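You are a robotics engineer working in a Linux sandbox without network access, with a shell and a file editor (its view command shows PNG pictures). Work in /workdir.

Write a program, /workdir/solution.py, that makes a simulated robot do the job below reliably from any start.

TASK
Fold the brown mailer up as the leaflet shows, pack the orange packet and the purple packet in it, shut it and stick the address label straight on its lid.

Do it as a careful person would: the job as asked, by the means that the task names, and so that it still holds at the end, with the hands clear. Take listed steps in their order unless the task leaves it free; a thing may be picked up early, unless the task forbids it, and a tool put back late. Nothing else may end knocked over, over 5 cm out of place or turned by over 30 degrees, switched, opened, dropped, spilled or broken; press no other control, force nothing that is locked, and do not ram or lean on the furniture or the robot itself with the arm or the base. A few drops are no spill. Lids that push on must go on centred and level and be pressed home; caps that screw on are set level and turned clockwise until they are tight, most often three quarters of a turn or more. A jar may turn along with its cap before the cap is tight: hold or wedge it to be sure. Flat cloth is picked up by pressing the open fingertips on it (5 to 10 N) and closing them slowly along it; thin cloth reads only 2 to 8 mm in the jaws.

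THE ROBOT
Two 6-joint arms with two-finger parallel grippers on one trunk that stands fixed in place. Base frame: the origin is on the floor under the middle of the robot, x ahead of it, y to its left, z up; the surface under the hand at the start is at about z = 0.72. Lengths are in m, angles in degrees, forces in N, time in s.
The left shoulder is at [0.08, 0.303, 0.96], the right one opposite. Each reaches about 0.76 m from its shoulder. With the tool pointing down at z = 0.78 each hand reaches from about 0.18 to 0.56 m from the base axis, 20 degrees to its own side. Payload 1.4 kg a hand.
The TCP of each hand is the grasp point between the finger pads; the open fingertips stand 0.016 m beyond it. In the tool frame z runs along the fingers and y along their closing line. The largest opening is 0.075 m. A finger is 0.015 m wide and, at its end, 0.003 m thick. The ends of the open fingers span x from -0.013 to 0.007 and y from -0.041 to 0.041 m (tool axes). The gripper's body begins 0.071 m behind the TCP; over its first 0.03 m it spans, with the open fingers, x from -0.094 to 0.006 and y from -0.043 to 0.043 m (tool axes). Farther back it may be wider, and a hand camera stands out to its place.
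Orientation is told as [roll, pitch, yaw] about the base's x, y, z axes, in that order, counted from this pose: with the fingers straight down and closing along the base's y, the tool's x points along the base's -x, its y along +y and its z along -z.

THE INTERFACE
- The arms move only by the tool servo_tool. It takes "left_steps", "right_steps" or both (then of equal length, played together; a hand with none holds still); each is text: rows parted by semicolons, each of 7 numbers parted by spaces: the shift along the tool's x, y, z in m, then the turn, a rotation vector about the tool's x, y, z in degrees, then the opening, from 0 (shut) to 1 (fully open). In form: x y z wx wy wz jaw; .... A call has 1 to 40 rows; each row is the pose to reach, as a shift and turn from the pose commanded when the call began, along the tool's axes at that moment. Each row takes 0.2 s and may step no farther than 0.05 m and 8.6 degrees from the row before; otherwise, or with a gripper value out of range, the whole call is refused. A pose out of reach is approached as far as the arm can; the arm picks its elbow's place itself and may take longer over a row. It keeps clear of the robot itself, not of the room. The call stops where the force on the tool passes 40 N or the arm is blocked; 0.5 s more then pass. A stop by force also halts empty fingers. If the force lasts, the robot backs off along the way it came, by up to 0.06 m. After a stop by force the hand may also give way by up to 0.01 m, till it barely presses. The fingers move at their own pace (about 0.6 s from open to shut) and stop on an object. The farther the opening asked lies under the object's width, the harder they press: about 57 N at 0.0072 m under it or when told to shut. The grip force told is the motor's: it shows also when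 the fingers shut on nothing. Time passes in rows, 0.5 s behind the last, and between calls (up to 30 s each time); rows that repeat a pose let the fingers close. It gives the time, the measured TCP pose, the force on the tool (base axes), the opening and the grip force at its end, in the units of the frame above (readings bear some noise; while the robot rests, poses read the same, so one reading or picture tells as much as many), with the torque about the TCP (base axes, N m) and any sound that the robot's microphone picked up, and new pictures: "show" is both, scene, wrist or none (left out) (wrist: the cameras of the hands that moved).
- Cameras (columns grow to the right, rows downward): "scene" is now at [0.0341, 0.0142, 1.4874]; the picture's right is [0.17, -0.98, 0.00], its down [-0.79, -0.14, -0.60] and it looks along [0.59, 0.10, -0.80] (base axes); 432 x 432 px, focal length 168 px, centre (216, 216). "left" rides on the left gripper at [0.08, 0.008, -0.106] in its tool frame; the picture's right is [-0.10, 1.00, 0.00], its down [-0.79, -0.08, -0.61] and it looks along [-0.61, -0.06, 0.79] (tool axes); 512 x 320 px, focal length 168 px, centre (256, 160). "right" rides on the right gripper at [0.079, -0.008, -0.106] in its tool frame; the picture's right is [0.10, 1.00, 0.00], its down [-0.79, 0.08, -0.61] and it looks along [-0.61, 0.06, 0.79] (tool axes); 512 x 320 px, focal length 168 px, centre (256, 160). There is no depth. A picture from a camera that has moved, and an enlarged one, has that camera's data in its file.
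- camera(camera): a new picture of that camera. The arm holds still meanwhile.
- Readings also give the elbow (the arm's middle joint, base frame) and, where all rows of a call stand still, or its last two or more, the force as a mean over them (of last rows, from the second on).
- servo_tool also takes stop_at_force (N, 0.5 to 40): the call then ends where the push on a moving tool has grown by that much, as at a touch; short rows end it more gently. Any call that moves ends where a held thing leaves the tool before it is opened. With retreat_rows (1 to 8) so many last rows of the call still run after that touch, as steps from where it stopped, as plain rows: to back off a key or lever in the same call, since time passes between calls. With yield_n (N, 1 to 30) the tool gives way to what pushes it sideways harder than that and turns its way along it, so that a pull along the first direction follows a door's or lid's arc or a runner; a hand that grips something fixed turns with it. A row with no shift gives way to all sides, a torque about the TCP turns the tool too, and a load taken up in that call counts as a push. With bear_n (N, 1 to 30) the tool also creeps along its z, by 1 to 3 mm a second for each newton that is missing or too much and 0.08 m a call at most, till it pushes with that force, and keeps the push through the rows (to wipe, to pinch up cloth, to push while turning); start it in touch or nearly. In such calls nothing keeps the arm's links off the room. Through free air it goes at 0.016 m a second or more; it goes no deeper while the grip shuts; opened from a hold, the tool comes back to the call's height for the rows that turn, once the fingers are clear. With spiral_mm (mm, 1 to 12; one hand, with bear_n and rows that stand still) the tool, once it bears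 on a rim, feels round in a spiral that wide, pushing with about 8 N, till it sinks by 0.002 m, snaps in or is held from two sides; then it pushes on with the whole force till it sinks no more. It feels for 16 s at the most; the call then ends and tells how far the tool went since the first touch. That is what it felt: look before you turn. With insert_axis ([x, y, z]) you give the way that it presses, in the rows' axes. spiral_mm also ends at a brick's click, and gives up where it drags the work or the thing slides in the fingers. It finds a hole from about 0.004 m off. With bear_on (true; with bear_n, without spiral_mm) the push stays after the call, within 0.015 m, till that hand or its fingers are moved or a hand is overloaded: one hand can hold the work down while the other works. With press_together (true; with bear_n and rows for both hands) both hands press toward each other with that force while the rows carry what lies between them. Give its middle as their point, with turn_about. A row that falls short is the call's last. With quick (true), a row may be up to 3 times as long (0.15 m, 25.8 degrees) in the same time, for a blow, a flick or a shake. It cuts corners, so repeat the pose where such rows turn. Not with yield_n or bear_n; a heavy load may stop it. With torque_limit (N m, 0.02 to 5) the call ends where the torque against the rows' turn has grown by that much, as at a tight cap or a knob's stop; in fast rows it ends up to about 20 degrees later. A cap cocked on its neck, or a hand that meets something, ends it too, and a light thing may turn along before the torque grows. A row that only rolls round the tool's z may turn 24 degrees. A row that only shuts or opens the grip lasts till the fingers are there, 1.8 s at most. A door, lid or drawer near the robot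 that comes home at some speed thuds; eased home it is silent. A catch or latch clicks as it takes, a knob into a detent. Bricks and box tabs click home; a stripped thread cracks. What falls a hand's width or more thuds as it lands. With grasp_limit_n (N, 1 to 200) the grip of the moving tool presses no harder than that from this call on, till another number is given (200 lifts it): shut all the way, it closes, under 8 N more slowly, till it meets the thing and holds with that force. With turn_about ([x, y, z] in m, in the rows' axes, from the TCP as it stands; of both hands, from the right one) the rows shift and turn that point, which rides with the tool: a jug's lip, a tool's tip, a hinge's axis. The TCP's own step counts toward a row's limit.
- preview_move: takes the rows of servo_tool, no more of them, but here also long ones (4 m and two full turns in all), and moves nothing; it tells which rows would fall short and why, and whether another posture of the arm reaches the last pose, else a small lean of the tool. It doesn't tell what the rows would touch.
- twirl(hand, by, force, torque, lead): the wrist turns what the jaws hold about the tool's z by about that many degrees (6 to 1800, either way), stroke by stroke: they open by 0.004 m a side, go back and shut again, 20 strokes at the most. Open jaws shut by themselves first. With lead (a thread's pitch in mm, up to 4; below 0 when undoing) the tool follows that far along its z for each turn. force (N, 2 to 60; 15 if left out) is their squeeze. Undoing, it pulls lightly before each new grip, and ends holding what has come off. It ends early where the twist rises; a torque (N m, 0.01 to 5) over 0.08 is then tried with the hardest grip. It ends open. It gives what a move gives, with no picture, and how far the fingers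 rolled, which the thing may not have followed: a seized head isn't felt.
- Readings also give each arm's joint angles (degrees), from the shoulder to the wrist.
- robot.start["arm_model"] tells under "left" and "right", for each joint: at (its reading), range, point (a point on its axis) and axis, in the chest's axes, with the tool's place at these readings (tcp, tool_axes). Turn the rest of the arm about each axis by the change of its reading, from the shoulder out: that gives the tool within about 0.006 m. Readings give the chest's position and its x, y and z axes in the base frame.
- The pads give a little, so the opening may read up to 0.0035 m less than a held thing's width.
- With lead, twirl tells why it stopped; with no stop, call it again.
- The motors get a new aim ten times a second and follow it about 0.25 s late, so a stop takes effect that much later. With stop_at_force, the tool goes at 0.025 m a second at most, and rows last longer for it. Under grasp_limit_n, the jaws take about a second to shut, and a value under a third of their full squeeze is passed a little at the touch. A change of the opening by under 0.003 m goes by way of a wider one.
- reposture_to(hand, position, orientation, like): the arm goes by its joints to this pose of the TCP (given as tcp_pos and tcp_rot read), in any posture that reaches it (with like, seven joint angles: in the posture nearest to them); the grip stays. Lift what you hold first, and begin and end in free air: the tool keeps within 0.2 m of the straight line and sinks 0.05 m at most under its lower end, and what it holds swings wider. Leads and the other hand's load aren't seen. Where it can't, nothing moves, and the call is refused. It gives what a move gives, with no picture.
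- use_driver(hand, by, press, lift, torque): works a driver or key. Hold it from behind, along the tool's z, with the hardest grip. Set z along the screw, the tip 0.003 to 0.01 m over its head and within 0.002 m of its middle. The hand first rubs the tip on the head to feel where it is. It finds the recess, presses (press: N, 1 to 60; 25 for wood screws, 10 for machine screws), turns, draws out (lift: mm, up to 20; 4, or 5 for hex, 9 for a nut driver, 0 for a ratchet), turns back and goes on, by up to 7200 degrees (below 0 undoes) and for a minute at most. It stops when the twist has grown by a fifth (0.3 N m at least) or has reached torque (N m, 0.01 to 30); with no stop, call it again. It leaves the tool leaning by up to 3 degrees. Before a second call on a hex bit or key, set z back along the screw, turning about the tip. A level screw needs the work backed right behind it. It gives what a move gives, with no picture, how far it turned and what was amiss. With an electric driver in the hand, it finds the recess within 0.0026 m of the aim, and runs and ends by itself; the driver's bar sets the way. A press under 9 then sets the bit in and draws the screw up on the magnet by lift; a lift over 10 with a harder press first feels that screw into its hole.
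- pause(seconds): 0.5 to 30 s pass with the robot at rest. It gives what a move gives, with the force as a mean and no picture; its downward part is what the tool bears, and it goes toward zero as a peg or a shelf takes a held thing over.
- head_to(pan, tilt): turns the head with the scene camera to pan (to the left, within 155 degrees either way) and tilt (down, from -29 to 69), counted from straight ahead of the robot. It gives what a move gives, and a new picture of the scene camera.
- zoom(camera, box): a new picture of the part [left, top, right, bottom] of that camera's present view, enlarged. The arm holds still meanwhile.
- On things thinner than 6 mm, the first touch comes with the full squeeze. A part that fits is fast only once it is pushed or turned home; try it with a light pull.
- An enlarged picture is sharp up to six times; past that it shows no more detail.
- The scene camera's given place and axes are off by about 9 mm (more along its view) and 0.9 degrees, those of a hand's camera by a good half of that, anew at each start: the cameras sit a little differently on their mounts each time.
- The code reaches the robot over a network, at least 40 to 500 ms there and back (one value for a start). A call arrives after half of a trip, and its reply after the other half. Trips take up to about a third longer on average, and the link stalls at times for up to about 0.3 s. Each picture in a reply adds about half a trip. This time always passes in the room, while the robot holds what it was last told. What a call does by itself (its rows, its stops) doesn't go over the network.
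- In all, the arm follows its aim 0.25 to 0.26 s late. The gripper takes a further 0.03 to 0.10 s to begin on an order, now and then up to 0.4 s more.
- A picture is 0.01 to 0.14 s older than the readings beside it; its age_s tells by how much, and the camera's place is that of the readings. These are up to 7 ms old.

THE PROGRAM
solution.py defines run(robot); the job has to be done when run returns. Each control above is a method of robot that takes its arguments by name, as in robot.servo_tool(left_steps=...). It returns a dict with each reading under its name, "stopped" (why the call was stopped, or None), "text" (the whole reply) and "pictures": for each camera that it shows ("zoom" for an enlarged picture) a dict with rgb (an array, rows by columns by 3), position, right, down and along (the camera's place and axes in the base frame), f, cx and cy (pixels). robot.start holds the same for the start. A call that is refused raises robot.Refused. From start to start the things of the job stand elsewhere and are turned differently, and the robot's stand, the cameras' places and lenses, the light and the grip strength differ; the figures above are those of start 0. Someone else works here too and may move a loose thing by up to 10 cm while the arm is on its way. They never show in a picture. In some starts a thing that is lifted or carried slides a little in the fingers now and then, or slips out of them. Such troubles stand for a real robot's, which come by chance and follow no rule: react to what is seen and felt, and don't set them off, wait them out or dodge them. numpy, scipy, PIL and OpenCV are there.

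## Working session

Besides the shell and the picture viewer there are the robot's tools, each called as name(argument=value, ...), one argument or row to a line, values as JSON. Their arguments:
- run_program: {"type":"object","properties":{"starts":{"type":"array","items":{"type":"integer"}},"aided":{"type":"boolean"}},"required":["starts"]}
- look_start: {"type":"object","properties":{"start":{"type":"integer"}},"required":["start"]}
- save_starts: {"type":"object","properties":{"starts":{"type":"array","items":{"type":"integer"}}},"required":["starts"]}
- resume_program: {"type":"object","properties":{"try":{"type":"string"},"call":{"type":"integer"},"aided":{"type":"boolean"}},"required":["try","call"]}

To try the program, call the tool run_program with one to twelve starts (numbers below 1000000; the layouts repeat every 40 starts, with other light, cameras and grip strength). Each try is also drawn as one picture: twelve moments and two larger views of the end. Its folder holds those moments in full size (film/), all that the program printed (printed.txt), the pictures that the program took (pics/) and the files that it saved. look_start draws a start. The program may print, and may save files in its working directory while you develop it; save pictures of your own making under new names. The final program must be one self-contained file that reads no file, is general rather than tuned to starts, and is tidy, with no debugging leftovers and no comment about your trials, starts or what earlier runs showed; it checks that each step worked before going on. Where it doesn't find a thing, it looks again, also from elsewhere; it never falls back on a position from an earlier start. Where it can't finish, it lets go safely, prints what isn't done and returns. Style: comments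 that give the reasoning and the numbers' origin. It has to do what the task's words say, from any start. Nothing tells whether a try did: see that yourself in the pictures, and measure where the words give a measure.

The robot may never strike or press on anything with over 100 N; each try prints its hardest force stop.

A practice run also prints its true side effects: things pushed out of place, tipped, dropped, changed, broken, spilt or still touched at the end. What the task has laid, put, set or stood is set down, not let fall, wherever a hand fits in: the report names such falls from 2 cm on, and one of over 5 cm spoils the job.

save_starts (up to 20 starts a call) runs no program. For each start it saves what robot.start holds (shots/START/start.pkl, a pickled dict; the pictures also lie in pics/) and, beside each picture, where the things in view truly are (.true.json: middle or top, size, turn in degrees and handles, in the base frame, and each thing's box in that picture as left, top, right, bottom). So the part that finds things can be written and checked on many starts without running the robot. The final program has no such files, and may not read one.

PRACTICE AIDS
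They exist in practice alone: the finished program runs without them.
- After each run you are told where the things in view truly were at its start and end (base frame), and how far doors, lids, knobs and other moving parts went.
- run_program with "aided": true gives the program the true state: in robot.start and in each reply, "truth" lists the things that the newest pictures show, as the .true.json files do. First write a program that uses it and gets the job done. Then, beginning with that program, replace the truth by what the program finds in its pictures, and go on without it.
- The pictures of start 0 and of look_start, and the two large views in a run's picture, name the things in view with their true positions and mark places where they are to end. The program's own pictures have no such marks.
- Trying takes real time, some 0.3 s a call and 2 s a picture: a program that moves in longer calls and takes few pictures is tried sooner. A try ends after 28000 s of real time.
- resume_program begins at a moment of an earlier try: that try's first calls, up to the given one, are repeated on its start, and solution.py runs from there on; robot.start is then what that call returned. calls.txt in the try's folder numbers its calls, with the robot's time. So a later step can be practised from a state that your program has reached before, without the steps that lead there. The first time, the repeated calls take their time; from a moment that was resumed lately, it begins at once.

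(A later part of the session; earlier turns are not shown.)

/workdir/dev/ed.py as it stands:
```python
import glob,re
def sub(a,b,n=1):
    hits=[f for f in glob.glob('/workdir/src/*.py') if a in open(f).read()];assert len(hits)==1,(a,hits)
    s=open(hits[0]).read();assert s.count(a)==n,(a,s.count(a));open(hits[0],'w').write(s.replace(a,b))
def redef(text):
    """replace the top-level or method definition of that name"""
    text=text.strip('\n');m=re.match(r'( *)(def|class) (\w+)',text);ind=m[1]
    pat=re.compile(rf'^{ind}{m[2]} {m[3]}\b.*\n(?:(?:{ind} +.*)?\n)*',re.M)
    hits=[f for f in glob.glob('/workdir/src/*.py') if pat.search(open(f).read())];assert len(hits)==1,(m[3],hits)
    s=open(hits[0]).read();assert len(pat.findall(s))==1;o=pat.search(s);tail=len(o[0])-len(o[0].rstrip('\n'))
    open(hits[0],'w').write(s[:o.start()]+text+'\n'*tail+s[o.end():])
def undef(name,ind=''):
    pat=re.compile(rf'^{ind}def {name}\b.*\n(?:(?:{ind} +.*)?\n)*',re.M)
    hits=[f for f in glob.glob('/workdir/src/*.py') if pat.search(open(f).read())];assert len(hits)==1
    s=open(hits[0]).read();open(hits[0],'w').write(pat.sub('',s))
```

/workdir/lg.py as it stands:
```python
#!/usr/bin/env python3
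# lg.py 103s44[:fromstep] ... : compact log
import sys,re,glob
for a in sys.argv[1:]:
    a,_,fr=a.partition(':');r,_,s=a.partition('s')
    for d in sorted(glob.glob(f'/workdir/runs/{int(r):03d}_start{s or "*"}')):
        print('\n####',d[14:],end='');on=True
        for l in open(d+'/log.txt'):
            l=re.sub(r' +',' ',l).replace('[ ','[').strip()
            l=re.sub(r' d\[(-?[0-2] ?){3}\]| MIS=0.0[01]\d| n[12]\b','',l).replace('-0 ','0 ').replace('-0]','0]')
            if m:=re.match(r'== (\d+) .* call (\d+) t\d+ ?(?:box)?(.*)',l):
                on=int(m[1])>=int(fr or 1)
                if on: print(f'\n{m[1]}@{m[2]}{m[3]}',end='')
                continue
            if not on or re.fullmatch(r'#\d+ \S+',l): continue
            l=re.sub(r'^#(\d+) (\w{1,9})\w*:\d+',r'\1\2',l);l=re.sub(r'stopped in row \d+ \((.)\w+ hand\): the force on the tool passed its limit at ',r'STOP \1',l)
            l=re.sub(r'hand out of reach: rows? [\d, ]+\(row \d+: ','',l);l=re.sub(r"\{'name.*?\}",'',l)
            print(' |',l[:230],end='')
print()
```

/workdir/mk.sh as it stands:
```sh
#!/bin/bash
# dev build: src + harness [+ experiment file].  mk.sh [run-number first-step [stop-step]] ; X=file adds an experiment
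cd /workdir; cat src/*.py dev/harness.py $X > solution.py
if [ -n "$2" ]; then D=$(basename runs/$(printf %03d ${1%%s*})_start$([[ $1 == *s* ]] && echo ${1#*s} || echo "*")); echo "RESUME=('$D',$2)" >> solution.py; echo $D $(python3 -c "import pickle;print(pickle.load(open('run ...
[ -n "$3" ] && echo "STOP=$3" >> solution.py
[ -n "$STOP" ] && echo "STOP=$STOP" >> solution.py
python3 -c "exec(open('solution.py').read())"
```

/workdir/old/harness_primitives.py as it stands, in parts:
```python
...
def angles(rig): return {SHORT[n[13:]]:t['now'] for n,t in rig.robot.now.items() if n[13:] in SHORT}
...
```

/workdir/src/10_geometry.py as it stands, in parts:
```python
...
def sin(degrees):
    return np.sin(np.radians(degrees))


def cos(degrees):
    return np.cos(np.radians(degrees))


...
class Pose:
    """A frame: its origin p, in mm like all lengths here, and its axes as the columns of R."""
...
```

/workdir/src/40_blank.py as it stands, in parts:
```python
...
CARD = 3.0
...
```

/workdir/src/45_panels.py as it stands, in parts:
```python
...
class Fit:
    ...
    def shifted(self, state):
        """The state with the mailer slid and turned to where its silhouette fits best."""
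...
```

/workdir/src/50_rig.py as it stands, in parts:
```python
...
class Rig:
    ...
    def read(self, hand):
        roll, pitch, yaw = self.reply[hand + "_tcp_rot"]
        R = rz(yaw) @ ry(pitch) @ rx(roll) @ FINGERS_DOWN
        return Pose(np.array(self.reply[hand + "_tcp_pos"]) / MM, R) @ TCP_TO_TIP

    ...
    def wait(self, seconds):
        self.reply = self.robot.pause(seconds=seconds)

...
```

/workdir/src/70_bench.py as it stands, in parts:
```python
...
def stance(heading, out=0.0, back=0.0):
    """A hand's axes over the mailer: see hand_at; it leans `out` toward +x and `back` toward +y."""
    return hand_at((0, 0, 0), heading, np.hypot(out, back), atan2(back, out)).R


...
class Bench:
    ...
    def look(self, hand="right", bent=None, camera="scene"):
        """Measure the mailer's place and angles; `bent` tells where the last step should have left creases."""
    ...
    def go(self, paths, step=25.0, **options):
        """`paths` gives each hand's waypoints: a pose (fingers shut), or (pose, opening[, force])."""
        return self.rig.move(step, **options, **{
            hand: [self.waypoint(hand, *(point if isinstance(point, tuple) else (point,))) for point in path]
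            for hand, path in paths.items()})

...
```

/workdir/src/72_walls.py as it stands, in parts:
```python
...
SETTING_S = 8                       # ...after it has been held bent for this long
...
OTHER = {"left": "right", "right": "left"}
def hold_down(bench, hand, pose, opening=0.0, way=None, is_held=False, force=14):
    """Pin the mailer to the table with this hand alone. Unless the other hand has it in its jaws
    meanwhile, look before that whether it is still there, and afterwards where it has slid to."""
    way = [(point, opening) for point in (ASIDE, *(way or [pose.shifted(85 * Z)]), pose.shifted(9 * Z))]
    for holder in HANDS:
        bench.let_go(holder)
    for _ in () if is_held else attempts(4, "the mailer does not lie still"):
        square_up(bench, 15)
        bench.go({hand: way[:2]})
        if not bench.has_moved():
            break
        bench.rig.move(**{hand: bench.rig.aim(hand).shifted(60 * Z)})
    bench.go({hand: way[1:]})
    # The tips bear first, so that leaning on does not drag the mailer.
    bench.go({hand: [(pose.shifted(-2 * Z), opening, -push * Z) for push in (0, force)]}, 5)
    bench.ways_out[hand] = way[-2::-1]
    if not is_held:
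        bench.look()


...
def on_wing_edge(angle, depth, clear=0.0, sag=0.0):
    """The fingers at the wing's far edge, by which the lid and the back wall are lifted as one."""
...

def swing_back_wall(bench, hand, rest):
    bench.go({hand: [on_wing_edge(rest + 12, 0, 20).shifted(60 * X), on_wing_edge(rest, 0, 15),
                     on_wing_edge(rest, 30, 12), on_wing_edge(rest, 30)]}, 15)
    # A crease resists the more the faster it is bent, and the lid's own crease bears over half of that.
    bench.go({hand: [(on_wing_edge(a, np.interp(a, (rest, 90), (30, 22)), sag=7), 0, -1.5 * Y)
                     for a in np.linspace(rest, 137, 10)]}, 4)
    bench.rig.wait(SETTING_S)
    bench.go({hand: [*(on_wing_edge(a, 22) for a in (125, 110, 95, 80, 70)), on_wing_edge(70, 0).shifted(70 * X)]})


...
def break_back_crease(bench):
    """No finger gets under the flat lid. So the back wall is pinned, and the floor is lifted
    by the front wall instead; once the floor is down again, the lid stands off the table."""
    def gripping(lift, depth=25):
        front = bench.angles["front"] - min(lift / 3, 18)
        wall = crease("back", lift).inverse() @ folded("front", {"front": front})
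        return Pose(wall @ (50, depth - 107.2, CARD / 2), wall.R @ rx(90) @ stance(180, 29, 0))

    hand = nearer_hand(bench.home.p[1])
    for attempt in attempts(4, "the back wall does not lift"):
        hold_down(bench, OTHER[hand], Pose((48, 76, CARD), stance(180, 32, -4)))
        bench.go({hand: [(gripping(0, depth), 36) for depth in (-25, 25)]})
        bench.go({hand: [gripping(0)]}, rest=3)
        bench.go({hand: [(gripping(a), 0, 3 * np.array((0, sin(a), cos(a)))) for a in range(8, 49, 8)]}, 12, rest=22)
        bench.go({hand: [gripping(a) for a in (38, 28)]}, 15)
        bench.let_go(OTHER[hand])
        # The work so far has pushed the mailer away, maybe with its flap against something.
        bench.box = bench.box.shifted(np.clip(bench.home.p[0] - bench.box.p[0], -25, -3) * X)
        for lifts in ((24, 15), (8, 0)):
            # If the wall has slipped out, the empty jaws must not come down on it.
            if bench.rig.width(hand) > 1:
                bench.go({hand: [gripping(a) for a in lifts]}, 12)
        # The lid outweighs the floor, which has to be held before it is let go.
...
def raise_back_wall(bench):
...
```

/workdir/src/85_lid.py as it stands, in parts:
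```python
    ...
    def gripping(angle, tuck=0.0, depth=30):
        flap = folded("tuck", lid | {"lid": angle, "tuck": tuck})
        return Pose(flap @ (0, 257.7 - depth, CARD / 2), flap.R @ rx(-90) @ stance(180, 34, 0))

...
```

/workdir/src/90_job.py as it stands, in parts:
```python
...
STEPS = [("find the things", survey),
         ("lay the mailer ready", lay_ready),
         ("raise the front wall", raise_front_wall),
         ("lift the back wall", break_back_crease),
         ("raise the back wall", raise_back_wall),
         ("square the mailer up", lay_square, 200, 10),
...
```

```bash
cd /workdir && python3 - <<'E'
exec(open('dev/ed.py').read())
redef('''
def swing_back_wall(bench, hand, rest, overlap):
    """The edge rises by friction, so at first the fingers aim `overlap` into it: 4 mm make 1.5 N."""
    bench.go({hand: [on_wing_edge(rest + 12, 0, 20).shifted(60 * X), on_wing_edge(rest, 0, 15),
                     on_wing_edge(rest, 30, 12), on_wing_edge(rest, 30)]}, 15)
    # A crease resists the more the faster it is bent, and the lid's own crease bears over half of that.
    bench.go({hand: [(on_wing_edge(a, np.interp(a, (rest, 90), (30, 22)), np.interp(a, (25, 65), (-overlap, 0)), 7), 0, -1.5 * Y)
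                     for a in np.linspace(rest, 137, 10)]}, 4)
    bench.rig.wait(SETTING_S)
    bench.go({hand: [*(on_wing_edge(a, 22) for a in (125, 110, 95, 80, 70)), on_wing_edge(70, 0).shifted(70 * X)]})
''')
sub('''            swing_back_wall(bench, hand, rest)
            # A lid that is too low gets pressed down rather than lifted.
            if bench.look(hand, {"back": 78})["back"] < 26:
''','''            swing_back_wall(bench, hand, rest, (4, 8)[attempt % 2])
            # A lid that is too low gets pressed down rather than lifted.
            if bench.look(hand, {"back": 78})["back"] < (18, 26)[attempt % 2]:
''')
sub('''        hold_down(bench, OTHER[hand], Pose((48, 76, CARD), stance(180, 32, -4)))
        bench.go({hand: [(gripping(0, depth), 36) for depth in (-25, 25)]})
        bench.go({hand: [gripping(0)]}, rest=3)
        bench.go({hand: [(gripping(a), 0, 3 * np.array((0, sin(a), cos(a)))) for a in range(8, 49, 8)]}, 12, rest=22)
''','''        # If the crease has a bend already, the floor tips up by that much, and cannot be measured.
        rest = max(bench.angles["back"], 0)
        hold_down(bench, OTHER[hand], Pose((48, 76, CARD), stance(180, 32, -4)), blind=rest > 8)
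        bench.go({hand: [(gripping(rest, depth), 36) for depth in (-25, 25)]})
        bench.go({hand: [gripping(rest)]}, rest=3)
        bench.go({hand: [(gripping(a), 0, 3 * np.array((0, sin(a), cos(a))))
                         for a in np.linspace(rest, 48 + rest / 4, 7)[1:]]}, 12, rest=22)
''')
sub('''    """Pin the mailer to the table with this hand alone. Unless the other hand has it in its jaws
    meanwhile, look before that whether it is still there, and afterwards where it has slid to."""''','''    """Pin the mailer to the table with this hand alone. Look before that whether it is still there, and
    afterwards where it has slid to; `blind` leaves that out, as when the other hand has it in its jaws."""''')
E
sed -i 's/is_held/blind/g' src/*.py
cat > /tmp/x.py <<'E'
def _twice(b): break_back_crease(b);raise_back_wall(b)
STEPS[4]=("twice",_twice)
E
./mk.sh 146s205 4 5
```

```text
146_start205 135
```

resume_program(
  try="146_start205",
  call=135,
  aided=true,
)

```text
start 205: the program ran to its end; ended at 315 s after 16 calls; force stops 0; side effects: none; picture: runs/147_start205/film.png
truly, at the start (base frame, m): brown mailer middle [0.425, 0.038, 0.721], turned -88.0 degrees; orange packet middle [0.342, 0.403, 0.728], turned 167.0 degrees; brown mailer inside top [0.429, 0.038, 0.723], turned -88.0 degrees; purple packet middle [0.547, 0.32, 0.728], turned 10.0 degrees; address label middle [0.346, -0.329, 0.795], turned -65.0 degrees; brown mailer left inner wall middle [0.42, 0.21, 0.721], turned to 0.0 degrees (shut 90.0, open 0.0); brown mailer left wall top middle [0.421, 0.18, 0.721], turned to 0.0 degrees (shut 90.0, open 0.0); brown mailer left front ear middle [0.343, 0.138, 0.721], turned to -0.0 degrees (shut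 90.0, open 0.0); brown mailer left outer wall middle [0.422, 0.149, 0.721], turned to -0.0 degrees (shut 90.0, open 0.0); brown mailer left back ear middle [0.5, 0.143, 0.721], turned to 0.0 degrees (shut 90.0, open 0.0); label feeder middle [0.39, -0.309, 0.757], turned -65.0 degrees; brown mailer front wall middle [0.346, 0.036, 0.721], turned to 0.0 degrees (shut 90.0, open 0.0); brown mailer back wall middle [0.505, 0.041, 0.721], turned to -0.0 degrees (shut 90.0, open 0.0); brown mailer left lid wing middle [0.581, 0.135, 0.721], turned to 0.0 degrees (shut 90.0, open 0.0); die spring middle [0.31, -0.584, 0.73], turned -90.0 degrees; side guide middle [0.4, -0.56, 0.728], turned -90.0 degrees
truly, at the end (base frame, m): brown mailer middle [0.38, 0.064, 0.722], turned -85.0 degrees; orange packet middle [0.342, 0.403, 0.728], turned 167.0 degrees; brown mailer inside top [0.384, 0.064, 0.723], turned -85.0 degrees; purple packet middle [0.572, 0.334, 0.728], turned 11.0 degrees; address label middle [0.346, -0.329, 0.795], turned -65.0 degrees; brown mailer left lid wing middle [0.431, 0.16, 0.828], turned to 1.4 degrees (shut 90.0, open 0.0); brown mailer left front ear middle [0.313, 0.161, 0.747], turned to -13.1 degrees (shut 90.0, open 0.0); brown mailer right front ear middle [0.33, -0.043, 0.747], turned to -13.1 degrees (shut 90.0, open 0.0); brown mailer right lid wing middle [0.447, -0.023, 0.828], turned to 0.4 degrees (shut 90.0, open 0.0); brown mailer right inner wall middle [0.394, -0.108, 0.722], turned to 0.5 degrees (shut 90.0, open 0.0); brown mailer left inner wall middle [0.366, 0.236, 0.722], turned to 0.2 degrees (shut 90.0, open 0.0); brown mailer right wall top middle [0.392, -0.077, 0.722], turned to -0.5 degrees (shut 90.0, open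 0.0); brown mailer left wall top middle [0.369, 0.205, 0.722], turned to -0.3 degrees (shut 90.0, open 0.0); brown mailer left outer wall middle [0.371, 0.175, 0.722], turned to 0.0 degrees (shut 90.0, open 0.0); brown mailer right outer wall middle [0.389, -0.047, 0.722], turned to 0.0 degrees (shut 90.0, open 0.0); brown mailer left back ear middle [0.429, 0.171, 0.747], turned to -8.4 degrees (shut 90.0, open 0.0)
truly, parts that move: brown mailer left inner wall turns from 90 (shut) to 0 (open) degrees: 0 at the start, 0 to 0.5 on the way, 0.2 at the end; brown mailer left wall top turns from 90 (shut) to 0 (open) degrees: 0 at the start, -0.4 to 0 on the way, -0.3 at the end; brown mailer left front ear turns from 90 (shut) to 0 (open) degrees: -0 at the start, -28.8 to -0 on the way, -13.1 at the end; brown mailer left outer wall turns from 90 (shut) to 0 (open) degrees: -0 at the start, -0 to 1.4 on the way, 0 at the end; brown mailer left back ear turns from 90 (shut) to 0 (open) degrees: 0 at the start, -21.9 to 0.2 on the way, -8.4 at the end; brown mailer front wall turns from 90 (shut) to 0 (open) degrees: 0 at the start, 0 to 147.1 on the way, 86.9 at the end; brown mailer back wall turns from 90 (shut) to 0 (open) degrees: -0 at the start, -0.1 to 145.9 on the way, 145.9 at the end; brown mailer left lid wing turns from 90 (shut) to 0 (open) degrees: 0 at the start, 0 to 3.8 on the way, 1.4 at the end
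```

```bash
cd /workdir && ./lg.py 147s205:4; head -3 runs/147*/trace.txt; X=/tmp/x.py ./mk.sh 146s205 4 5
```

```text
#### 147_start205
4@135 [380 56] -87 | 141raise_bac d[8 -2 -2] F=86. B=79 Rfe=-14. | 150raise_bac d[8 -2 -2] B=87 Lfe=-14. Lbe=-8 Rbe=-9.
5@151 [379 56] -87
#136 t250 swing_back_wall:2 d[8 -2 -1] B=22 Rfe=-13 |l [ 86 213  38] e[-1  2  0] F[-1  7 -2] H20
#138 t267 swing_back_wall:5 d[8 -2 -2] Lid=9 Lfe=-13 Lw=4 |l [ 87 -39  80] e[-1  4  0] F[1 5 0] H19
#140 t279 swing_back_wall:8 d[8 -2 -2] F=87 Lid=1 Lw=2 |l [158 110 138] e[ 1  1 -1] F[-1  6  0] H20
146_start205 135
```

resume_program(
  try="146_start205",
  call=135,
  aided=true,
)

```text
start 205: the program ran to its end; ended at 357 s after 33 calls; force stops 1, the hardest at 40 N; side effects: none; picture: runs/148_start205/film.png
truly, at the start (base frame, m): brown mailer middle [0.425, 0.038, 0.721], turned -88.0 degrees; orange packet middle [0.342, 0.403, 0.728], turned 167.0 degrees; brown mailer inside top [0.429, 0.038, 0.723], turned -88.0 degrees; purple packet middle [0.547, 0.32, 0.728], turned 10.0 degrees; address label middle [0.346, -0.329, 0.795], turned -65.0 degrees; brown mailer left inner wall middle [0.42, 0.21, 0.721], turned to 0.0 degrees (shut 90.0, open 0.0); brown mailer left wall top middle [0.421, 0.18, 0.721], turned to 0.0 degrees (shut 90.0, open 0.0); brown mailer left front ear middle [0.343, 0.138, 0.721], turned to -0.0 degrees (shut 90.0, open 0.0); brown mailer left outer wall middle [0.422, 0.149, 0.721], turned to -0.0 degrees (shut 90.0, open 0.0); brown mailer left back ear middle [0.5, 0.143, 0.721], turned to 0.0 degrees (shut 90.0, open 0.0); label feeder middle [0.39, -0.309, 0.757], turned -65.0 degrees; brown mailer front wall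 middle [0.346, 0.036, 0.721], turned to 0.0 degrees (shut 90.0, open 0.0); brown mailer back wall middle [0.505, 0.041, 0.721], turned to -0.0 degrees (shut 90.0, open 0.0); brown mailer left lid wing middle [0.581, 0.135, 0.721], turned to 0.0 degrees (shut 90.0, open 0.0); die spring middle [0.31, -0.584, 0.73], turned -90.0 degrees; side guide middle [0.4, -0.56, 0.728], turned -90.0 degrees
truly, at the end (base frame, m): brown mailer middle [0.38, 0.062, 0.722], turned -86.0 degrees; orange packet middle [0.342, 0.403, 0.728], turned 167.0 degrees; brown mailer inside top [0.384, 0.062, 0.723], turned -86.0 degrees; purple packet middle [0.572, 0.334, 0.728], turned 11.0 degrees; address label middle [0.346, -0.329, 0.795], turned -65.0 degrees; brown mailer left lid wing middle [0.432, 0.158, 0.828], turned to 1.4 degrees (shut 90.0, open 0.0); brown mailer right front ear middle [0.328, -0.044, 0.747], turned to -13.1 degrees (shut 90.0, open 0.0); brown mailer right lid wing middle [0.445, -0.026, 0.828], turned to 0.4 degrees (shut 90.0, open 0.0); brown mailer left front ear middle [0.314, 0.16, 0.747], turned to -13.1 degrees (shut 90.0, open 0.0); brown mailer right inner wall middle [0.392, -0.11, 0.721], turned to 0.5 degrees (shut 90.0, open 0.0); brown mailer left inner wall middle [0.368, 0.234, 0.722], turned to 0.2 degrees (shut 90.0, open 0.0); brown mailer right wall top middle [0.389, -0.08, 0.722], turned to -0.5 degrees (shut 90.0, open 0.0); brown mailer left wall top middle [0.37, 0.203, 0.722], turned to -0.3 degrees (shut 90.0, open 0.0); brown mailer right outer wall middle [0.387, -0.049, 0.722], turned to 0.0 degrees (shut 90.0, open 0.0); brown mailer left outer wall middle [0.372, 0.173, 0.722], turned to 0.0 degrees (shut 90.0, open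 0.0); brown mailer right back ear middle [0.444, -0.037, 0.747], turned to -8.6 degrees (shut 90.0, open 0.0)
truly, parts that move: brown mailer left inner wall turns from 90 (shut) to 0 (open) degrees: 0 at the start, 0 to 0.3 on the way, 0.2 at the end; brown mailer left wall top turns from 90 (shut) to 0 (open) degrees: 0 at the start, -0.3 to 0 on the way, -0.3 at the end; brown mailer left front ear turns from 90 (shut) to 0 (open) degrees: -0 at the start, -13.1 to -0 on the way, -13.1 at the end; brown mailer left outer wall turns from 90 (shut) to 0 (open) degrees: -0 at the start, -0 to 1.2 on the way, 0 at the end; brown mailer left back ear turns from 90 (shut) to 0 (open) degrees: 0 at the start, -22.4 to 0.2 on the way, -22.4 at the end; brown mailer front wall turns from 90 (shut) to 0 (open) degrees: 0 at the start, 0 to 87.5 on the way, 86.4 at the end; brown mailer back wall turns from 90 (shut) to 0 (open) degrees: -0 at the start, -0 to 146 on the way, 146 at the end; brown mailer left lid wing turns from 90 (shut) to 0 (open) degrees: 0 at the start, 0 to 3.8 on the way, 1.4 at the end
```

```bash
cd /workdir && ./lg.py 148s205:4; cat runs/148*/trace.txt | head -16 | cut -c1-140
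```

```text
#### 148_start205
4@135 [380 56] -87 | ! 145 break_back_crease:24 STOP l40 N | 151break_bac mv[2 2 -1] d[9 -2 -2] F=86. Lfe=-13. Rfe=-14. | 157raise_bac d[8 -2 -2] B=79 | 166raise_bac d[8 -2 -2] B=87 Lbe=-9 Rbe=-9.
5@168 [378 54] -88
#136 t250 break_back_crease:12 d[8 -2 -1] tilt1 F=87 Lfe=-13 Rfe=-13 |r [171 -34 120] e[1 1 0] F[ 0  5 -3] w72.0
#137 t252 break_back_crease:12 d[8 -4 -1] tilt15 B=22 |r [50 77 13] e[2 1 1] F[ 1 -1  3]
#138 t255 break_back_crease:12 d[8 -6 -1] tilt22 Ro=3 |r [51 73  0] e[-19  19  22] F[ 3  0 24]
#139 t258 break_back_crease:13 d[8 -6 -1] tilt22 |l [ 49 -37  74] e[-1  1  2] F[1 1 2] w36.6 H24
#140 t259 break_back_crease:14 d[8 -6 -1] tilt21 F=80 |l [ 49 -38  73] e[-1  0  1] F[ 2 -2  1] w2.7 H25
#141 t266 break_back_crease:15 d[9 -24 -1] tilt51 F=70 B=51 |l [ 52   7 113] e[ 4 -6  1] F[ 3 -7 -2] w2.7 H24
#142 t267 break_back_crease:17 d[9 -9 -1] tilt25 F=80 B=25 |l [ 50 -32  79] e[0 0 0] F[-2  6  0] w2.7 H25
#143 t270 break_back_crease:18 d[9 -9 -1] tilt25 Ro=1 |r [169 -36 119] e[-1 -1 -1] F[ 0  3 -1]
#144 t272 break_back_crease:24 d[7 -4 -1] tilt12 F=85 |l [ 49 -46  58] e[-1  0  0] F[ 0  4 -2] w2.7
#146 t274 break_back_crease:24 d[6 -4 -1] F=87 B=24 |l [ 48 -54  35] e[-2  0  4] F[ 5  1 15] w2.7
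#147 t279 hold_flat_side:4 d[6 -4 -1] |r [161  -6  12] e[1 1 0] F[-1 -4  2] w71.8
#148 t282 hold_flat_side:4 d[6 -4 -1] |r [161 -10  -1] e[-20   2  20] F[ 2  4 20] w71.7
#149 t284 break_back_crease:27 d[6 -4 -1] |l [171 -35 119] e[ 1  0 -1] F[ 0  0 -3] w0.2 H22
#152 t292 swing_back_wall:2 d[9 -2 -2] |l [ 86 212  42] e[-1  2  0] F[-2  7 -2] w0.2 H21
#154 t309 swing_back_wall:5 d[9 -2 -2] Lid=9 Lw=4 |l [ 87 -39  81] e[0 4 0] F[1 5 0] w0.2 H22
#156 t321 swing_back_wall:8 d[9 -1 -2] Lid=1 Lw=2 |l [158 111 139] e[ 1  2 -1] F[-1  5 -1] w0.2 H21
```

```bash
cd /workdir && ./mk.sh
```

```text
(no output)
```

run_program(
  starts=[216,221,220,222,223,224,227,228,211,204,229,231],
  aided=true,
)

```text
start 216: the program ran to its end; ended at 1118 s after 477 calls; force stops 0; side effects: none; picture: runs/149_start216/film.png
truly, at the start (base frame, m): brown mailer middle [0.436, 0.038, 0.721], turned -109.0 degrees; orange packet middle [0.446, 0.305, 0.728], turned -179.0 degrees; brown mailer inside top [0.439, 0.036, 0.723], turned -109.0 degrees; purple packet middle [0.652, 0.266, 0.728], turned -162.0 degrees; address label middle [0.491, -0.339, 0.795], turned -67.0 degrees; pin cap middle [0.38, 0.535, 0.738], turned -47.0 degrees; wooden hub middle [0.39, 0.615, 0.746], turned -118.0 degrees; axle cap middle [0.445, 0.534, 0.742], turned 81.0 degrees; bobbin cradle middle [0.465, 0.58, 0.73], turned -90.0 degrees; paper bobbin middle [0.52, 0.61, 0.777], turned -118.0 degrees; brown mailer right front ear middle [0.327, -0.033, 0.721], turned to -0.0 degrees (shut 90.0, open 0.0); brown mailer right inner wall middle [0.379, -0.125, 0.721], turned to 0.0 degrees (shut 90.0, open 0.0); brown mailer right wall top middle [0.389, -0.096, 0.721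], turned to 0.0 degrees (shut 90.0, open 0.0); brown mailer right outer wall middle [0.399, -0.067, 0.721], turned to -0.0 degrees (shut 90.0, open 0.0); brown mailer front wall middle [0.361, 0.064, 0.721], turned to 0.0 degrees (shut 90.0, open 0.0); brown mailer right back ear middle [0.476, -0.085, 0.721], turned to 0.0 degrees (shut 90.0, open 0.0)
truly, at the end (base frame, m): brown mailer middle [0.414, -0.032, 0.721], turned -65.0 degrees; purple packet middle [0.416, -0.036, 0.747], turned 115.0 degrees; address label middle [0.425, -0.049, 0.776], turned -66.0 degrees; axle cap middle [0.445, 0.534, 0.742], turned 81.0 degrees; wooden hub middle [0.39, 0.615, 0.746], turned -118.0 degrees; bobbin cradle middle [0.465, 0.58, 0.73], turned -90.0 degrees; die spring middle [0.36, -0.684, 0.73], turned -90.0 degrees; paper bobbin middle [0.52, 0.61, 0.777], turned -118.0 degrees; side guide middle [0.45, -0.66, 0.728], turned -90.0 degrees; die spring middle [0.36, -0.736, 0.73], turned -90.0 degrees; label feeder middle [0.535, -0.321, 0.757], turned -67.0 degrees; side guide middle [0.45, -0.71, 0.728], turned -90.0 degrees; die spring middle [0.36, -0.788, 0.73], turned -90.0 degrees; feed block middle [0.555, -0.675, 0.738], turned -90.0 degrees; pressure bar middle [0.455, -0.77, 0.726], turned -90.0 degrees
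truly, parts that move: brown mailer right front ear turns from 90 (shut) to 0 (open) degrees: -0 at the start, -30.6 to 152.7 on the way, 89.4 at the end; brown mailer right inner wall turns from 90 (shut) to 0 (open) degrees: 0 at the start, -3.8 to 100.5 on the way, 98.7 at the end; brown mailer right wall top turns from 90 (shut) to 0 (open) degrees: 0 at the start, -0.6 to 98.5 on the way, 80.4 at the end; brown mailer right outer wall turns from 90 (shut) to 0 (open) degrees: -0 at the start, -0.1 to 90.5 on the way, 89.5 at the end; brown mailer front wall turns from 90 (shut) to 0 (open) degrees: 0 at the start, 0 to 147.5 on the way, 86.8 at the end; brown mailer right back ear turns from 90 (shut) to 0 (open) degrees: 0 at the start, -21 to 151.8 on the way, 89.4 at the end; brown mailer left front ear turns from 90 (shut) to 0 (open) degrees: -0 at the start, -30.6 to 153.6 on the way, 89.4 at the end; brown mailer left inner wall turns from 90 (shut) to 0 (open) degrees: 0 at the start, -3.8 to 99.1 on the way, 97 at the end

start 221: the program ran to its end; ended at 1240 s after 538 calls; force stops 0; side effects: none; picture: runs/149_start221/film.png
truly, at the start (base frame, m): brown mailer middle [0.485, 0.009, 0.721], turned -85.0 degrees; orange packet middle [0.417, 0.356, 0.728], turned 116.0 degrees; brown mailer inside top [0.489, 0.01, 0.723], turned -85.0 degrees; purple packet middle [0.666, 0.241, 0.728], turned -150.0 degrees; address label middle [0.463, -0.273, 0.795], turned -94.0 degrees; brown mailer left front ear middle [0.398, 0.104, 0.721], turned to -0.0 degrees (shut 90.0, open 0.0); brown mailer right front ear middle [0.417, -0.1, 0.721], turned to -0.0 degrees (shut 90.0, open 0.0); brown mailer left inner wall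 middle [0.47, 0.181, 0.721], turned to 0.0 degrees (shut 90.0, open 0.0); brown mailer left wall top middle [0.472, 0.151, 0.721], turned to 0.0 degrees (shut 90.0, open 0.0); brown mailer front wall middle [0.406, 0.002, 0.721], turned to 0.0 degrees (shut 90.0, open 0.0); brown mailer left outer wall middle [0.475, 0.12, 0.721], turned to -0.0 degrees (shut 90.0, open 0.0); brown mailer right outer wall middle [0.496, -0.101, 0.721], turned to -0.0 degrees (shut 90.0, open 0.0); brown mailer right wall top middle [0.499, -0.132, 0.721], turned to 0.0 degrees (shut 90.0, open 0.0); brown mailer right inner wall middle [0.501, -0.162, 0.721], turned to 0.0 degrees (shut 90.0, open 0.0); brown mailer left back ear middle [0.554, 0.119, 0.721], turned to 0.0 degrees (shut 90.0, open 0.0); label feeder middle [0.511, -0.277, 0.757], turned -94.0 degrees
truly, at the end (base frame, m): brown mailer middle [0.388, -0.018, 0.721], turned -67.0 degrees; address label middle [0.398, -0.035, 0.776], turned -67.0 degrees; die spring middle [0.36, -0.584, 0.73], turned -90.0 degrees; die spring middle [0.36, -0.636, 0.73], turned -90.0 degrees; pin cap middle [0.38, 0.635, 0.738], turned -47.0 degrees; side guide middle [0.45, -0.56, 0.728], turned -90.0 degrees; die spring middle [0.36, -0.688, 0.73], turned -90.0 degrees; side guide middle [0.45, -0.61, 0.728], turned -90.0 degrees; axle cap middle [0.445, 0.634, 0.742], turned 81.0 degrees; wooden hub middle [0.39, 0.715, 0.746], turned -118.0 degrees; label feeder middle [0.511, -0.277, 0.757], turned -94.0 degrees; pressure bar middle [0.455, -0.67, 0.726], turned -90.0 degrees; die spring middle [0.36, -0.74, 0.73], turned -90.0 degrees; bobbin cradle middle [0.465, 0.68, 0.73], turned -90.0 degrees; feed block middle [0.555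, -0.575, 0.738], turned -90.0 degrees; pressure bar middle [0.455, -0.73, 0.726], turned -90.0 degrees
truly, parts that move: brown mailer left front ear turns from 90 (shut) to 0 (open) degrees: -0 at the start, -26.7 to 154.8 on the way, 89.4 at the end; brown mailer right front ear turns from 90 (shut) to 0 (open) degrees: -0 at the start, -26.7 to 150.4 on the way, 89.4 at the end; brown mailer left inner wall turns from 90 (shut) to 0 (open) degrees: 0 at the start, -3.9 to 100.6 on the way, 96.8 at the end; brown mailer left wall top turns from 90 (shut) to 0 (open) degrees: 0 at the start, -0.5 to 98.7 on the way, 82.4 at the end; brown mailer front wall turns from 90 (shut) to 0 (open) degrees: 0 at the start, 0 to 145.8 on the way, 85.2 at the end; brown mailer left outer wall turns from 90 (shut) to 0 (open) degrees: -0 at the start, -0.1 to 91.2 on the way, 89.5 at the end; brown mailer right outer wall turns from 90 (shut) to 0 (open) degrees: -0 at the start, -0.1 to 90.5 on the way, 89.5 at the end; brown mailer right wall top turns from 90 (shut) to 0 (open) degrees: 0 at the start, -0.6 to 98.6 on the way, 85.4 at the end

start 220: the program ran to its end; ended at 1189 s after 496 calls; force stops 1, the hardest at 44 N; side effects: none; picture: runs/149_start220/film.png
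truly, at the start (base frame, m): brown mailer middle [0.439, -0.009, 0.721], turned -97.0 degrees; orange packet middle [0.381, 0.242, 0.728], turned -114.0 degrees; brown mailer inside top [0.443, -0.009, 0.723], turned -97.0 degrees; purple packet middle [0.612, 0.164, 0.728], turned -21.0 degrees; address label middle [0.555, -0.336, 0.795], turned -105.0 degrees; brown mailer right front ear middle [0.349, -0.101, 0.721], turned to -0.0 degrees (shut 90.0, open 0.0); brown mailer front wall middle [0.36, 0.001, 0.721], turned to 0.0 degrees (shut 90.0, open 0.0); brown mailer right outer wall middle [0.426, -0.119, 0.721], turned to -0.0 degrees (shut 90.0, open 0.0); brown mailer right wall top middle [0.422, -0.15, 0.721], turned to 0.0 degrees (shut 90.0, open 0.0); brown mailer right inner wall middle [0.418, -0.18, 0.721], turned to 0.0 degrees (shut 90.0, open 0.0); pin cap middle [0.38, 0.585, 0.738], turned -47.0 degrees; brown mailer left front ear middle [0.374, 0.103, 0.721], turned to -0.0 degrees (shut 90.0, open 0.0); axle cap middle [0.445, 0.584, 0.742], turned 81.0 degrees; wooden hub middle [0.39, 0.665, 0.746], turned -118.0 degrees; brown mailer right back ear middle [0.505, -0.121, 0.721], turned to 0.0 degrees (shut 90.0, open 0.0); brown mailer back wall middle [0.519, -0.019, 0.721], turned to -0.0 degrees (shut 90.0, open 0.0)
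truly, at the end (base frame, m): brown mailer middle [0.403, -0.012, 0.721], turned -61.0 degrees; purple packet middle [0.402, -0.019, 0.747], turned -61.0 degrees; address label middle [0.413, -0.031, 0.776], turned -60.0 degrees; die spring middle [0.36, -0.634, 0.73], turned -90.0 degrees; axle cap middle [0.445, 0.584, 0.742], turned 81.0 degrees; wooden hub middle [0.39, 0.665, 0.746], turned -118.0 degrees; side guide middle [0.45, -0.61, 0.728], turned -90.0 degrees; die spring middle [0.36, -0.686, 0.73], turned -90.0 degrees; side guide middle [0.45, -0.66, 0.728], turned -90.0 degrees; bobbin cradle middle [0.465, 0.63, 0.73], turned -90.0 degrees; die spring middle [0.36, -0.738, 0.73], turned -90.0 degrees; paper bobbin middle [0.52, 0.66, 0.777], turned -118.0 degrees; label feeder middle [0.602, -0.348, 0.757], turned -105.0 degrees; feed block middle [0.555, -0.625, 0.738], turned -90.0 degrees; pressure bar middle [0.455, -0.72, 0.726], turned -90.0 degrees; die spring middle [0.36, -0.79, 0.73], turned -90.0 degrees
truly, parts that move: brown mailer right front ear turns from 90 (shut) to 0 (open) degrees: -0 at the start, -41.2 to 154.7 on the way, 89.4 at the end; brown mailer front wall turns from 90 (shut) to 0 (open) degrees: 0 at the start, 0 to 149.9 on the way, 89.2 at the end; brown mailer right outer wall turns from 90 (shut) to 0 (open) degrees: -0 at the start, -0.1 to 90.5 on the way, 89.5 at the end; brown mailer right wall top turns from 90 (shut) to 0 (open) degrees: 0 at the start, -0.3 to 97.5 on the way, 82.5 at the end; brown mailer right inner wall turns from 90 (shut) to 0 (open) degrees: 0 at the start, -3.5 to 99.1 on the way, 96.7 at the end; brown mailer left front ear turns from 90 (shut) to 0 (open) degrees: -0 at the start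, -41.2 to 153 on the way, 89.4 at the end; brown mailer right back ear turns from 90 (shut) to 0 (open) degrees: 0 at the start, -21.9 to 155.4 on the way, 89.4 at the end; brown mailer back wall turns from 90 (shut) to 0 (open) degrees: -0 at the start, -0.1 to 145.8 on the way, 89.4 at the end

start 222: the program ran to its end; ended at 1056 s after 486 calls; force stops 1, the hardest at 44 N; side effects: none; picture: runs/149_start222/film.png
truly, at the start (base frame, m): brown mailer middle [0.427, -0.106, 0.721], turned -19.0 degrees; orange packet middle [0.515, 0.343, 0.728], turned -21.0 degrees; brown mailer inside top [0.428, -0.102, 0.723], turned -19.0 degrees; purple packet middle [0.359, 0.213, 0.728], turned -128.0 degrees; address label middle [0.569, -0.327, 0.795], turned -63.0 degrees; brown mailer left lid wing middle [0.391, 0.075, 0.721], turned to 0.0 degrees (shut 90.0, open 0.0); brown mailer left back ear middle [0.355, 0.002, 0.721], turned to 0.0 degrees (shut 90.0, open 0.0); brown mailer left inner wall middle [0.264, -0.05, 0.721], turned to 0.0 degrees (shut 90.0, open 0.0); brown mailer left wall top middle [0.293, -0.06, 0.721], turned to 0.0 degrees (shut 90.0, open 0.0); brown mailer lid middle [0.478, 0.044, 0.721], turned to -0.0 degrees (shut 90.0, open 0.0); brown mailer tuck flap middle [0.502, 0.115, 0.721], turned to -0.0 degrees (shut 90.0, open 0.0); brown mailer left outer wall middle [0.322, -0.07, 0.721], turned to -0.0 degrees (shut 90.0, open 0.0); brown mailer back wall middle [0.453, -0.03, 0.721], turned to -0.0 degrees (shut 90.0, open 0.0); die spring middle [0.31, -0.684, 0.73], turned -90.0 degrees; side guide middle [0.4, -0.66, 0.728], turned -90.0 degrees; brown mailer left front ear middle [0.305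, -0.147, 0.721], turned to -0.0 degrees (shut 90.0, open 0.0)
truly, at the end (base frame, m): brown mailer middle [0.397, -0.028, 0.721], turned -65.0 degrees; purple packet middle [0.397, -0.033, 0.747], turned 116.0 degrees; address label middle [0.406, -0.044, 0.776], turned -65.0 degrees; pin cap middle [0.33, 0.535, 0.738], turned -47.0 degrees; axle cap middle [0.395, 0.534, 0.742], turned 81.0 degrees; wooden hub middle [0.34, 0.615, 0.746], turned -118.0 degrees; bobbin cradle middle [0.415, 0.58, 0.73], turned -90.0 degrees; paper bobbin middle [0.47, 0.61, 0.777], turned -118.0 degrees; die spring middle [0.31, -0.684, 0.73], turned -90.0 degrees; side guide middle [0.4, -0.66, 0.728], turned -90.0 degrees; die spring middle [0.31, -0.736, 0.73], turned -90.0 degrees; side guide middle [0.4, -0.71, 0.728], turned -90.0 degrees; die spring middle [0.31, -0.788, 0.73], turned -90.0 degrees; feed block middle [0.505, -0.675, 0.738], turned -90.0 degrees; pressure bar middle [0.405, -0.77, 0.726], turned -90.0 degrees
truly, parts that move: brown mailer left lid wing turns from 90 (shut) to 0 (open) degrees: 0 at the start, 0 to 165.9 on the way, 96.2 at the end; brown mailer left back ear turns from 90 (shut) to 0 (open) degrees: 0 at the start, -17.7 to 153.2 on the way, 89.4 at the end; brown mailer left inner wall turns from 90 (shut) to 0 (open) degrees: 0 at the start, -3.7 to 102.7 on the way, 98.9 at the end; brown mailer left wall top turns from 90 (shut) to 0 (open) degrees: 0 at the start, -0.4 to 97.9 on the way, 80.3 at the end; brown mailer lid turns from 90 (shut) to 0 (open) degrees: -0 at the start, -4.9 to 96.1 on the way, 96.1 at the end; brown mailer tuck flap turns from 90 (shut) to 0 (open) degrees: -0 at the start, -1.5 to 125.3 on the way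, 82.7 at the end; brown mailer left outer wall turns from 90 (shut) to 0 (open) degrees: -0 at the start, -0 to 90.7 on the way, 89.5 at the end; brown mailer back wall turns from 90 (shut) to 0 (open) degrees: -0 at the start, -0 to 144.1 on the way, 86.5 at the end

start 223: the program ran to its end; ended at 1285 s after 571 calls; force stops 0; side effects: none; picture: runs/149_start223/film.png
truly, at the start (base frame, m): brown mailer middle [0.433, 0.009, 0.721], turned 106.0 degrees; orange packet middle [0.628, 0.418, 0.728], turned 123.0 degrees; brown mailer inside top [0.429, 0.008, 0.723], turned 106.0 degrees; purple packet middle [0.482, 0.415, 0.728], turned -111.0 degrees; address label middle [0.406, -0.289, 0.795], turned -93.0 degrees; brown mailer left lid wing middle [0.304, -0.122, 0.721], turned to 0.0 degrees (shut 90.0, open 0.0); brown mailer back wall middle [0.355, -0.012, 0.721], turned to -0.0 degrees (shut 90.0, open 0.0); brown mailer lid middle [0.28, -0.033, 0.721], turned to -0.0 degrees (shut 90.0, open 0.0); brown mailer left back ear middle [0.385, -0.111, 0.721], turned to 0.0 degrees (shut 90.0, open 0.0); brown mailer tuck flap middle [0.208, -0.053, 0.721], turned to -0.0 degrees (shut 90.0, open 0.0); brown mailer left outer wall middle [0.463, -0.098, 0.721], turned to -0.0 degrees (shut 90.0, open 0.0); brown mailer right lid wing middle [0.255, 0.055, 0.721], turned to 0.0 degrees (shut 90.0, open 0.0); brown mailer left wall top middle [0.471, -0.127, 0.721], turned to 0.0 degrees (shut 90.0, open 0.0); brown mailer right back ear middle [0.329, 0.087, 0.721], turned to 0.0 degrees (shut 90.0, open 0.0); brown mailer left inner wall middle [0.479, -0.157, 0.721], turned to 0.0 degrees (shut 90.0, open 0.0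); brown mailer right outer wall middle [0.403, 0.116, 0.721], turned to -0.0 degrees (shut 90.0, open 0.0)
truly, at the end (base frame, m): brown mailer middle [0.401, -0.014, 0.721], turned -62.0 degrees; purple packet middle [0.402, -0.021, 0.747], turned 118.0 degrees; address label middle [0.41, -0.031, 0.776], turned -63.0 degrees; die spring middle [0.36, -0.584, 0.73], turned -90.0 degrees; die spring middle [0.36, -0.636, 0.73], turned -90.0 degrees; pin cap middle [0.38, 0.635, 0.738], turned -47.0 degrees; side guide middle [0.45, -0.56, 0.728], turned -90.0 degrees; label feeder middle [0.454, -0.292, 0.757], turned -93.0 degrees; side guide middle [0.45, -0.61, 0.728], turned -90.0 degrees; axle cap middle [0.445, 0.634, 0.742], turned 81.0 degrees; die spring middle [0.36, -0.688, 0.73], turned -90.0 degrees; pressure bar middle [0.455, -0.67, 0.726], turned -90.0 degrees; die spring middle [0.36, -0.74, 0.73], turned -90.0 degrees; bobbin cradle middle [0.465, 0.68, 0.73], turned -90.0 degrees; feed block middle [0.555, -0.575, 0.738], turned -90.0 degrees; paper bobbin middle [0.52, 0.71, 0.777], turned -118.0 degrees
truly, parts that move: brown mailer left lid wing turns from 90 (shut) to 0 (open) degrees: 0 at the start, -0.1 to 164.1 on the way, 94.4 at the end; brown mailer back wall turns from 90 (shut) to 0 (open) degrees: -0 at the start, -0.1 to 143.9 on the way, 86.8 at the end; brown mailer lid turns from 90 (shut) to 0 (open) degrees: -0 at the start, -4.6 to 96 on the way, 95.8 at the end; brown mailer left back ear turns from 90 (shut) to 0 (open) degrees: 0 at the start, -17.1 to 154.5 on the way, 89.4 at the end; brown mailer tuck flap turns from 90 (shut) to 0 (open) degrees: -0 at the start, -0.8 to 126.1 on the way, 83 at the end; brown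 mailer left outer wall turns from 90 (shut) to 0 (open) degrees: -0 at the start, -0.1 to 91.1 on the way, 89.5 at the end; brown mailer right lid wing turns from 90 (shut) to 0 (open) degrees: 0 at the start, 0 to 163.5 on the way, 95 at the end; brown mailer left wall top turns from 90 (shut) to 0 (open) degrees: 0 at the start, -0.6 to 98 on the way, 80.5 at the end

start 224: the program ran to its end; ended at 1196 s after 550 calls; force stops 0; side effects: none; picture: runs/149_start224/film.png
truly, at the start (base frame, m): brown mailer middle [0.433, -0.056, 0.721], turned 10.0 degrees; orange packet middle [0.445, 0.303, 0.728], turned 131.0 degrees; brown mailer inside top [0.432, -0.052, 0.723], turned 10.0 degrees; purple packet middle [0.596, 0.128, 0.728], turned 154.0 degrees; address label middle [0.338, -0.422, 0.795], turned -67.0 degrees; brown mailer left front ear middle [0.346, -0.152, 0.721], turned to -0.0 degrees (shut 90.0, open 0.0); brown mailer left outer wall middle [0.324, -0.076, 0.721], turned to 0.0 degrees (shut 90.0, open 0.0); brown mailer front wall middle [0.447, -0.135, 0.721], turned to -0.0 degrees (shut 90.0, open 0.0); brown mailer left wall top middle [0.294, -0.081, 0.721], turned to -0.0 degrees (shut 90.0, open 0.0); brown mailer left inner wall middle [0.264, -0.087, 0.721], turned to -0.0 degrees (shut 90.0, open 0.0); label feeder middle [0.383, -0.404, 0.757], turned -67.0 degrees; brown mailer left lid wing middle [0.314, 0.084, 0.721], turned to 0.0 degrees (shut 90.0, open 0.0); brown mailer left back ear middle [0.318, 0.003, 0.721], turned to 0.0 degrees (shut 90.0, open 0.0); brown mailer right front ear middle [0.548, -0.115, 0.721], turned to -0.0 degrees (shut 90.0, open 0.0); brown mailer lid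 middle [0.405, 0.1, 0.721], turned to -0.0 degrees (shut 90.0, open 0.0); brown mailer back wall middle [0.419, 0.023, 0.721], turned to -0.0 degrees (shut 90.0, open 0.0)
truly, at the end (base frame, m): brown mailer middle [0.4, -0.036, 0.721], turned -71.0 degrees; purple packet middle [0.399, -0.038, 0.747], turned 110.0 degrees; address label middle [0.405, -0.053, 0.776], turned -70.0 degrees; label feeder middle [0.383, -0.404, 0.757], turned -67.0 degrees; axle cap middle [0.395, 0.534, 0.742], turned 81.0 degrees; wooden hub middle [0.34, 0.615, 0.746], turned -118.0 degrees; bobbin cradle middle [0.415, 0.58, 0.73], turned -90.0 degrees; paper bobbin middle [0.47, 0.61, 0.777], turned -118.0 degrees; die spring middle [0.31, -0.684, 0.73], turned -90.0 degrees; side guide middle [0.4, -0.66, 0.728], turned -90.0 degrees; die spring middle [0.31, -0.736, 0.73], turned -90.0 degrees; side guide middle [0.4, -0.71, 0.728], turned -90.0 degrees; die spring middle [0.31, -0.788, 0.73], turned -90.0 degrees; feed block middle [0.505, -0.675, 0.738], turned -90.0 degrees; pressure bar middle [0.405, -0.77, 0.726], turned -90.0 degrees; brown mailer right front ear middle [0.396, -0.122, 0.749], turned to 89.4 degrees (shut 90.0, open 0.0)
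truly, parts that move: brown mailer left front ear turns from 90 (shut) to 0 (open) degrees: -0 at the start, -27.9 to 160.3 on the way, 89.4 at the end; brown mailer left outer wall turns from 90 (shut) to 0 (open) degrees: 0 at the start, -0.1 to 91.3 on the way, 89.5 at the end; brown mailer front wall turns from 90 (shut) to 0 (open) degrees: -0 at the start, -0 to 146.5 on the way, 85.9 at the end; brown mailer left wall top turns from 90 (shut) to 0 (open) degrees: -0 at the start, -0.3 to 92 on the way, 80.9 at the end; brown mailer left inner wall turns from 90 (shut) to 0 (open) degrees: -0 at the start, -3.4 to 100.5 on the way, 98.3 at the end; brown mailer left lid wing turns from 90 (shut) to 0 (open) degrees: 0 at the start, 0 to 170.2 on the way, 100.6 at the end; brown mailer left back ear turns from 90 (shut) to 0 (open) degrees: 0 at the start, -12.2 to 149.9 on the way, 89.4 at the end; brown mailer right front ear turns from 90 (shut) to 0 (open) degrees: -0 at the start, -27.9 to 153.6 on the way, 89.4 at the end

start 227: the program ran to its end; ended at 1164 s after 521 calls; force stops 0; side effects: none; picture: runs/149_start227/film.png
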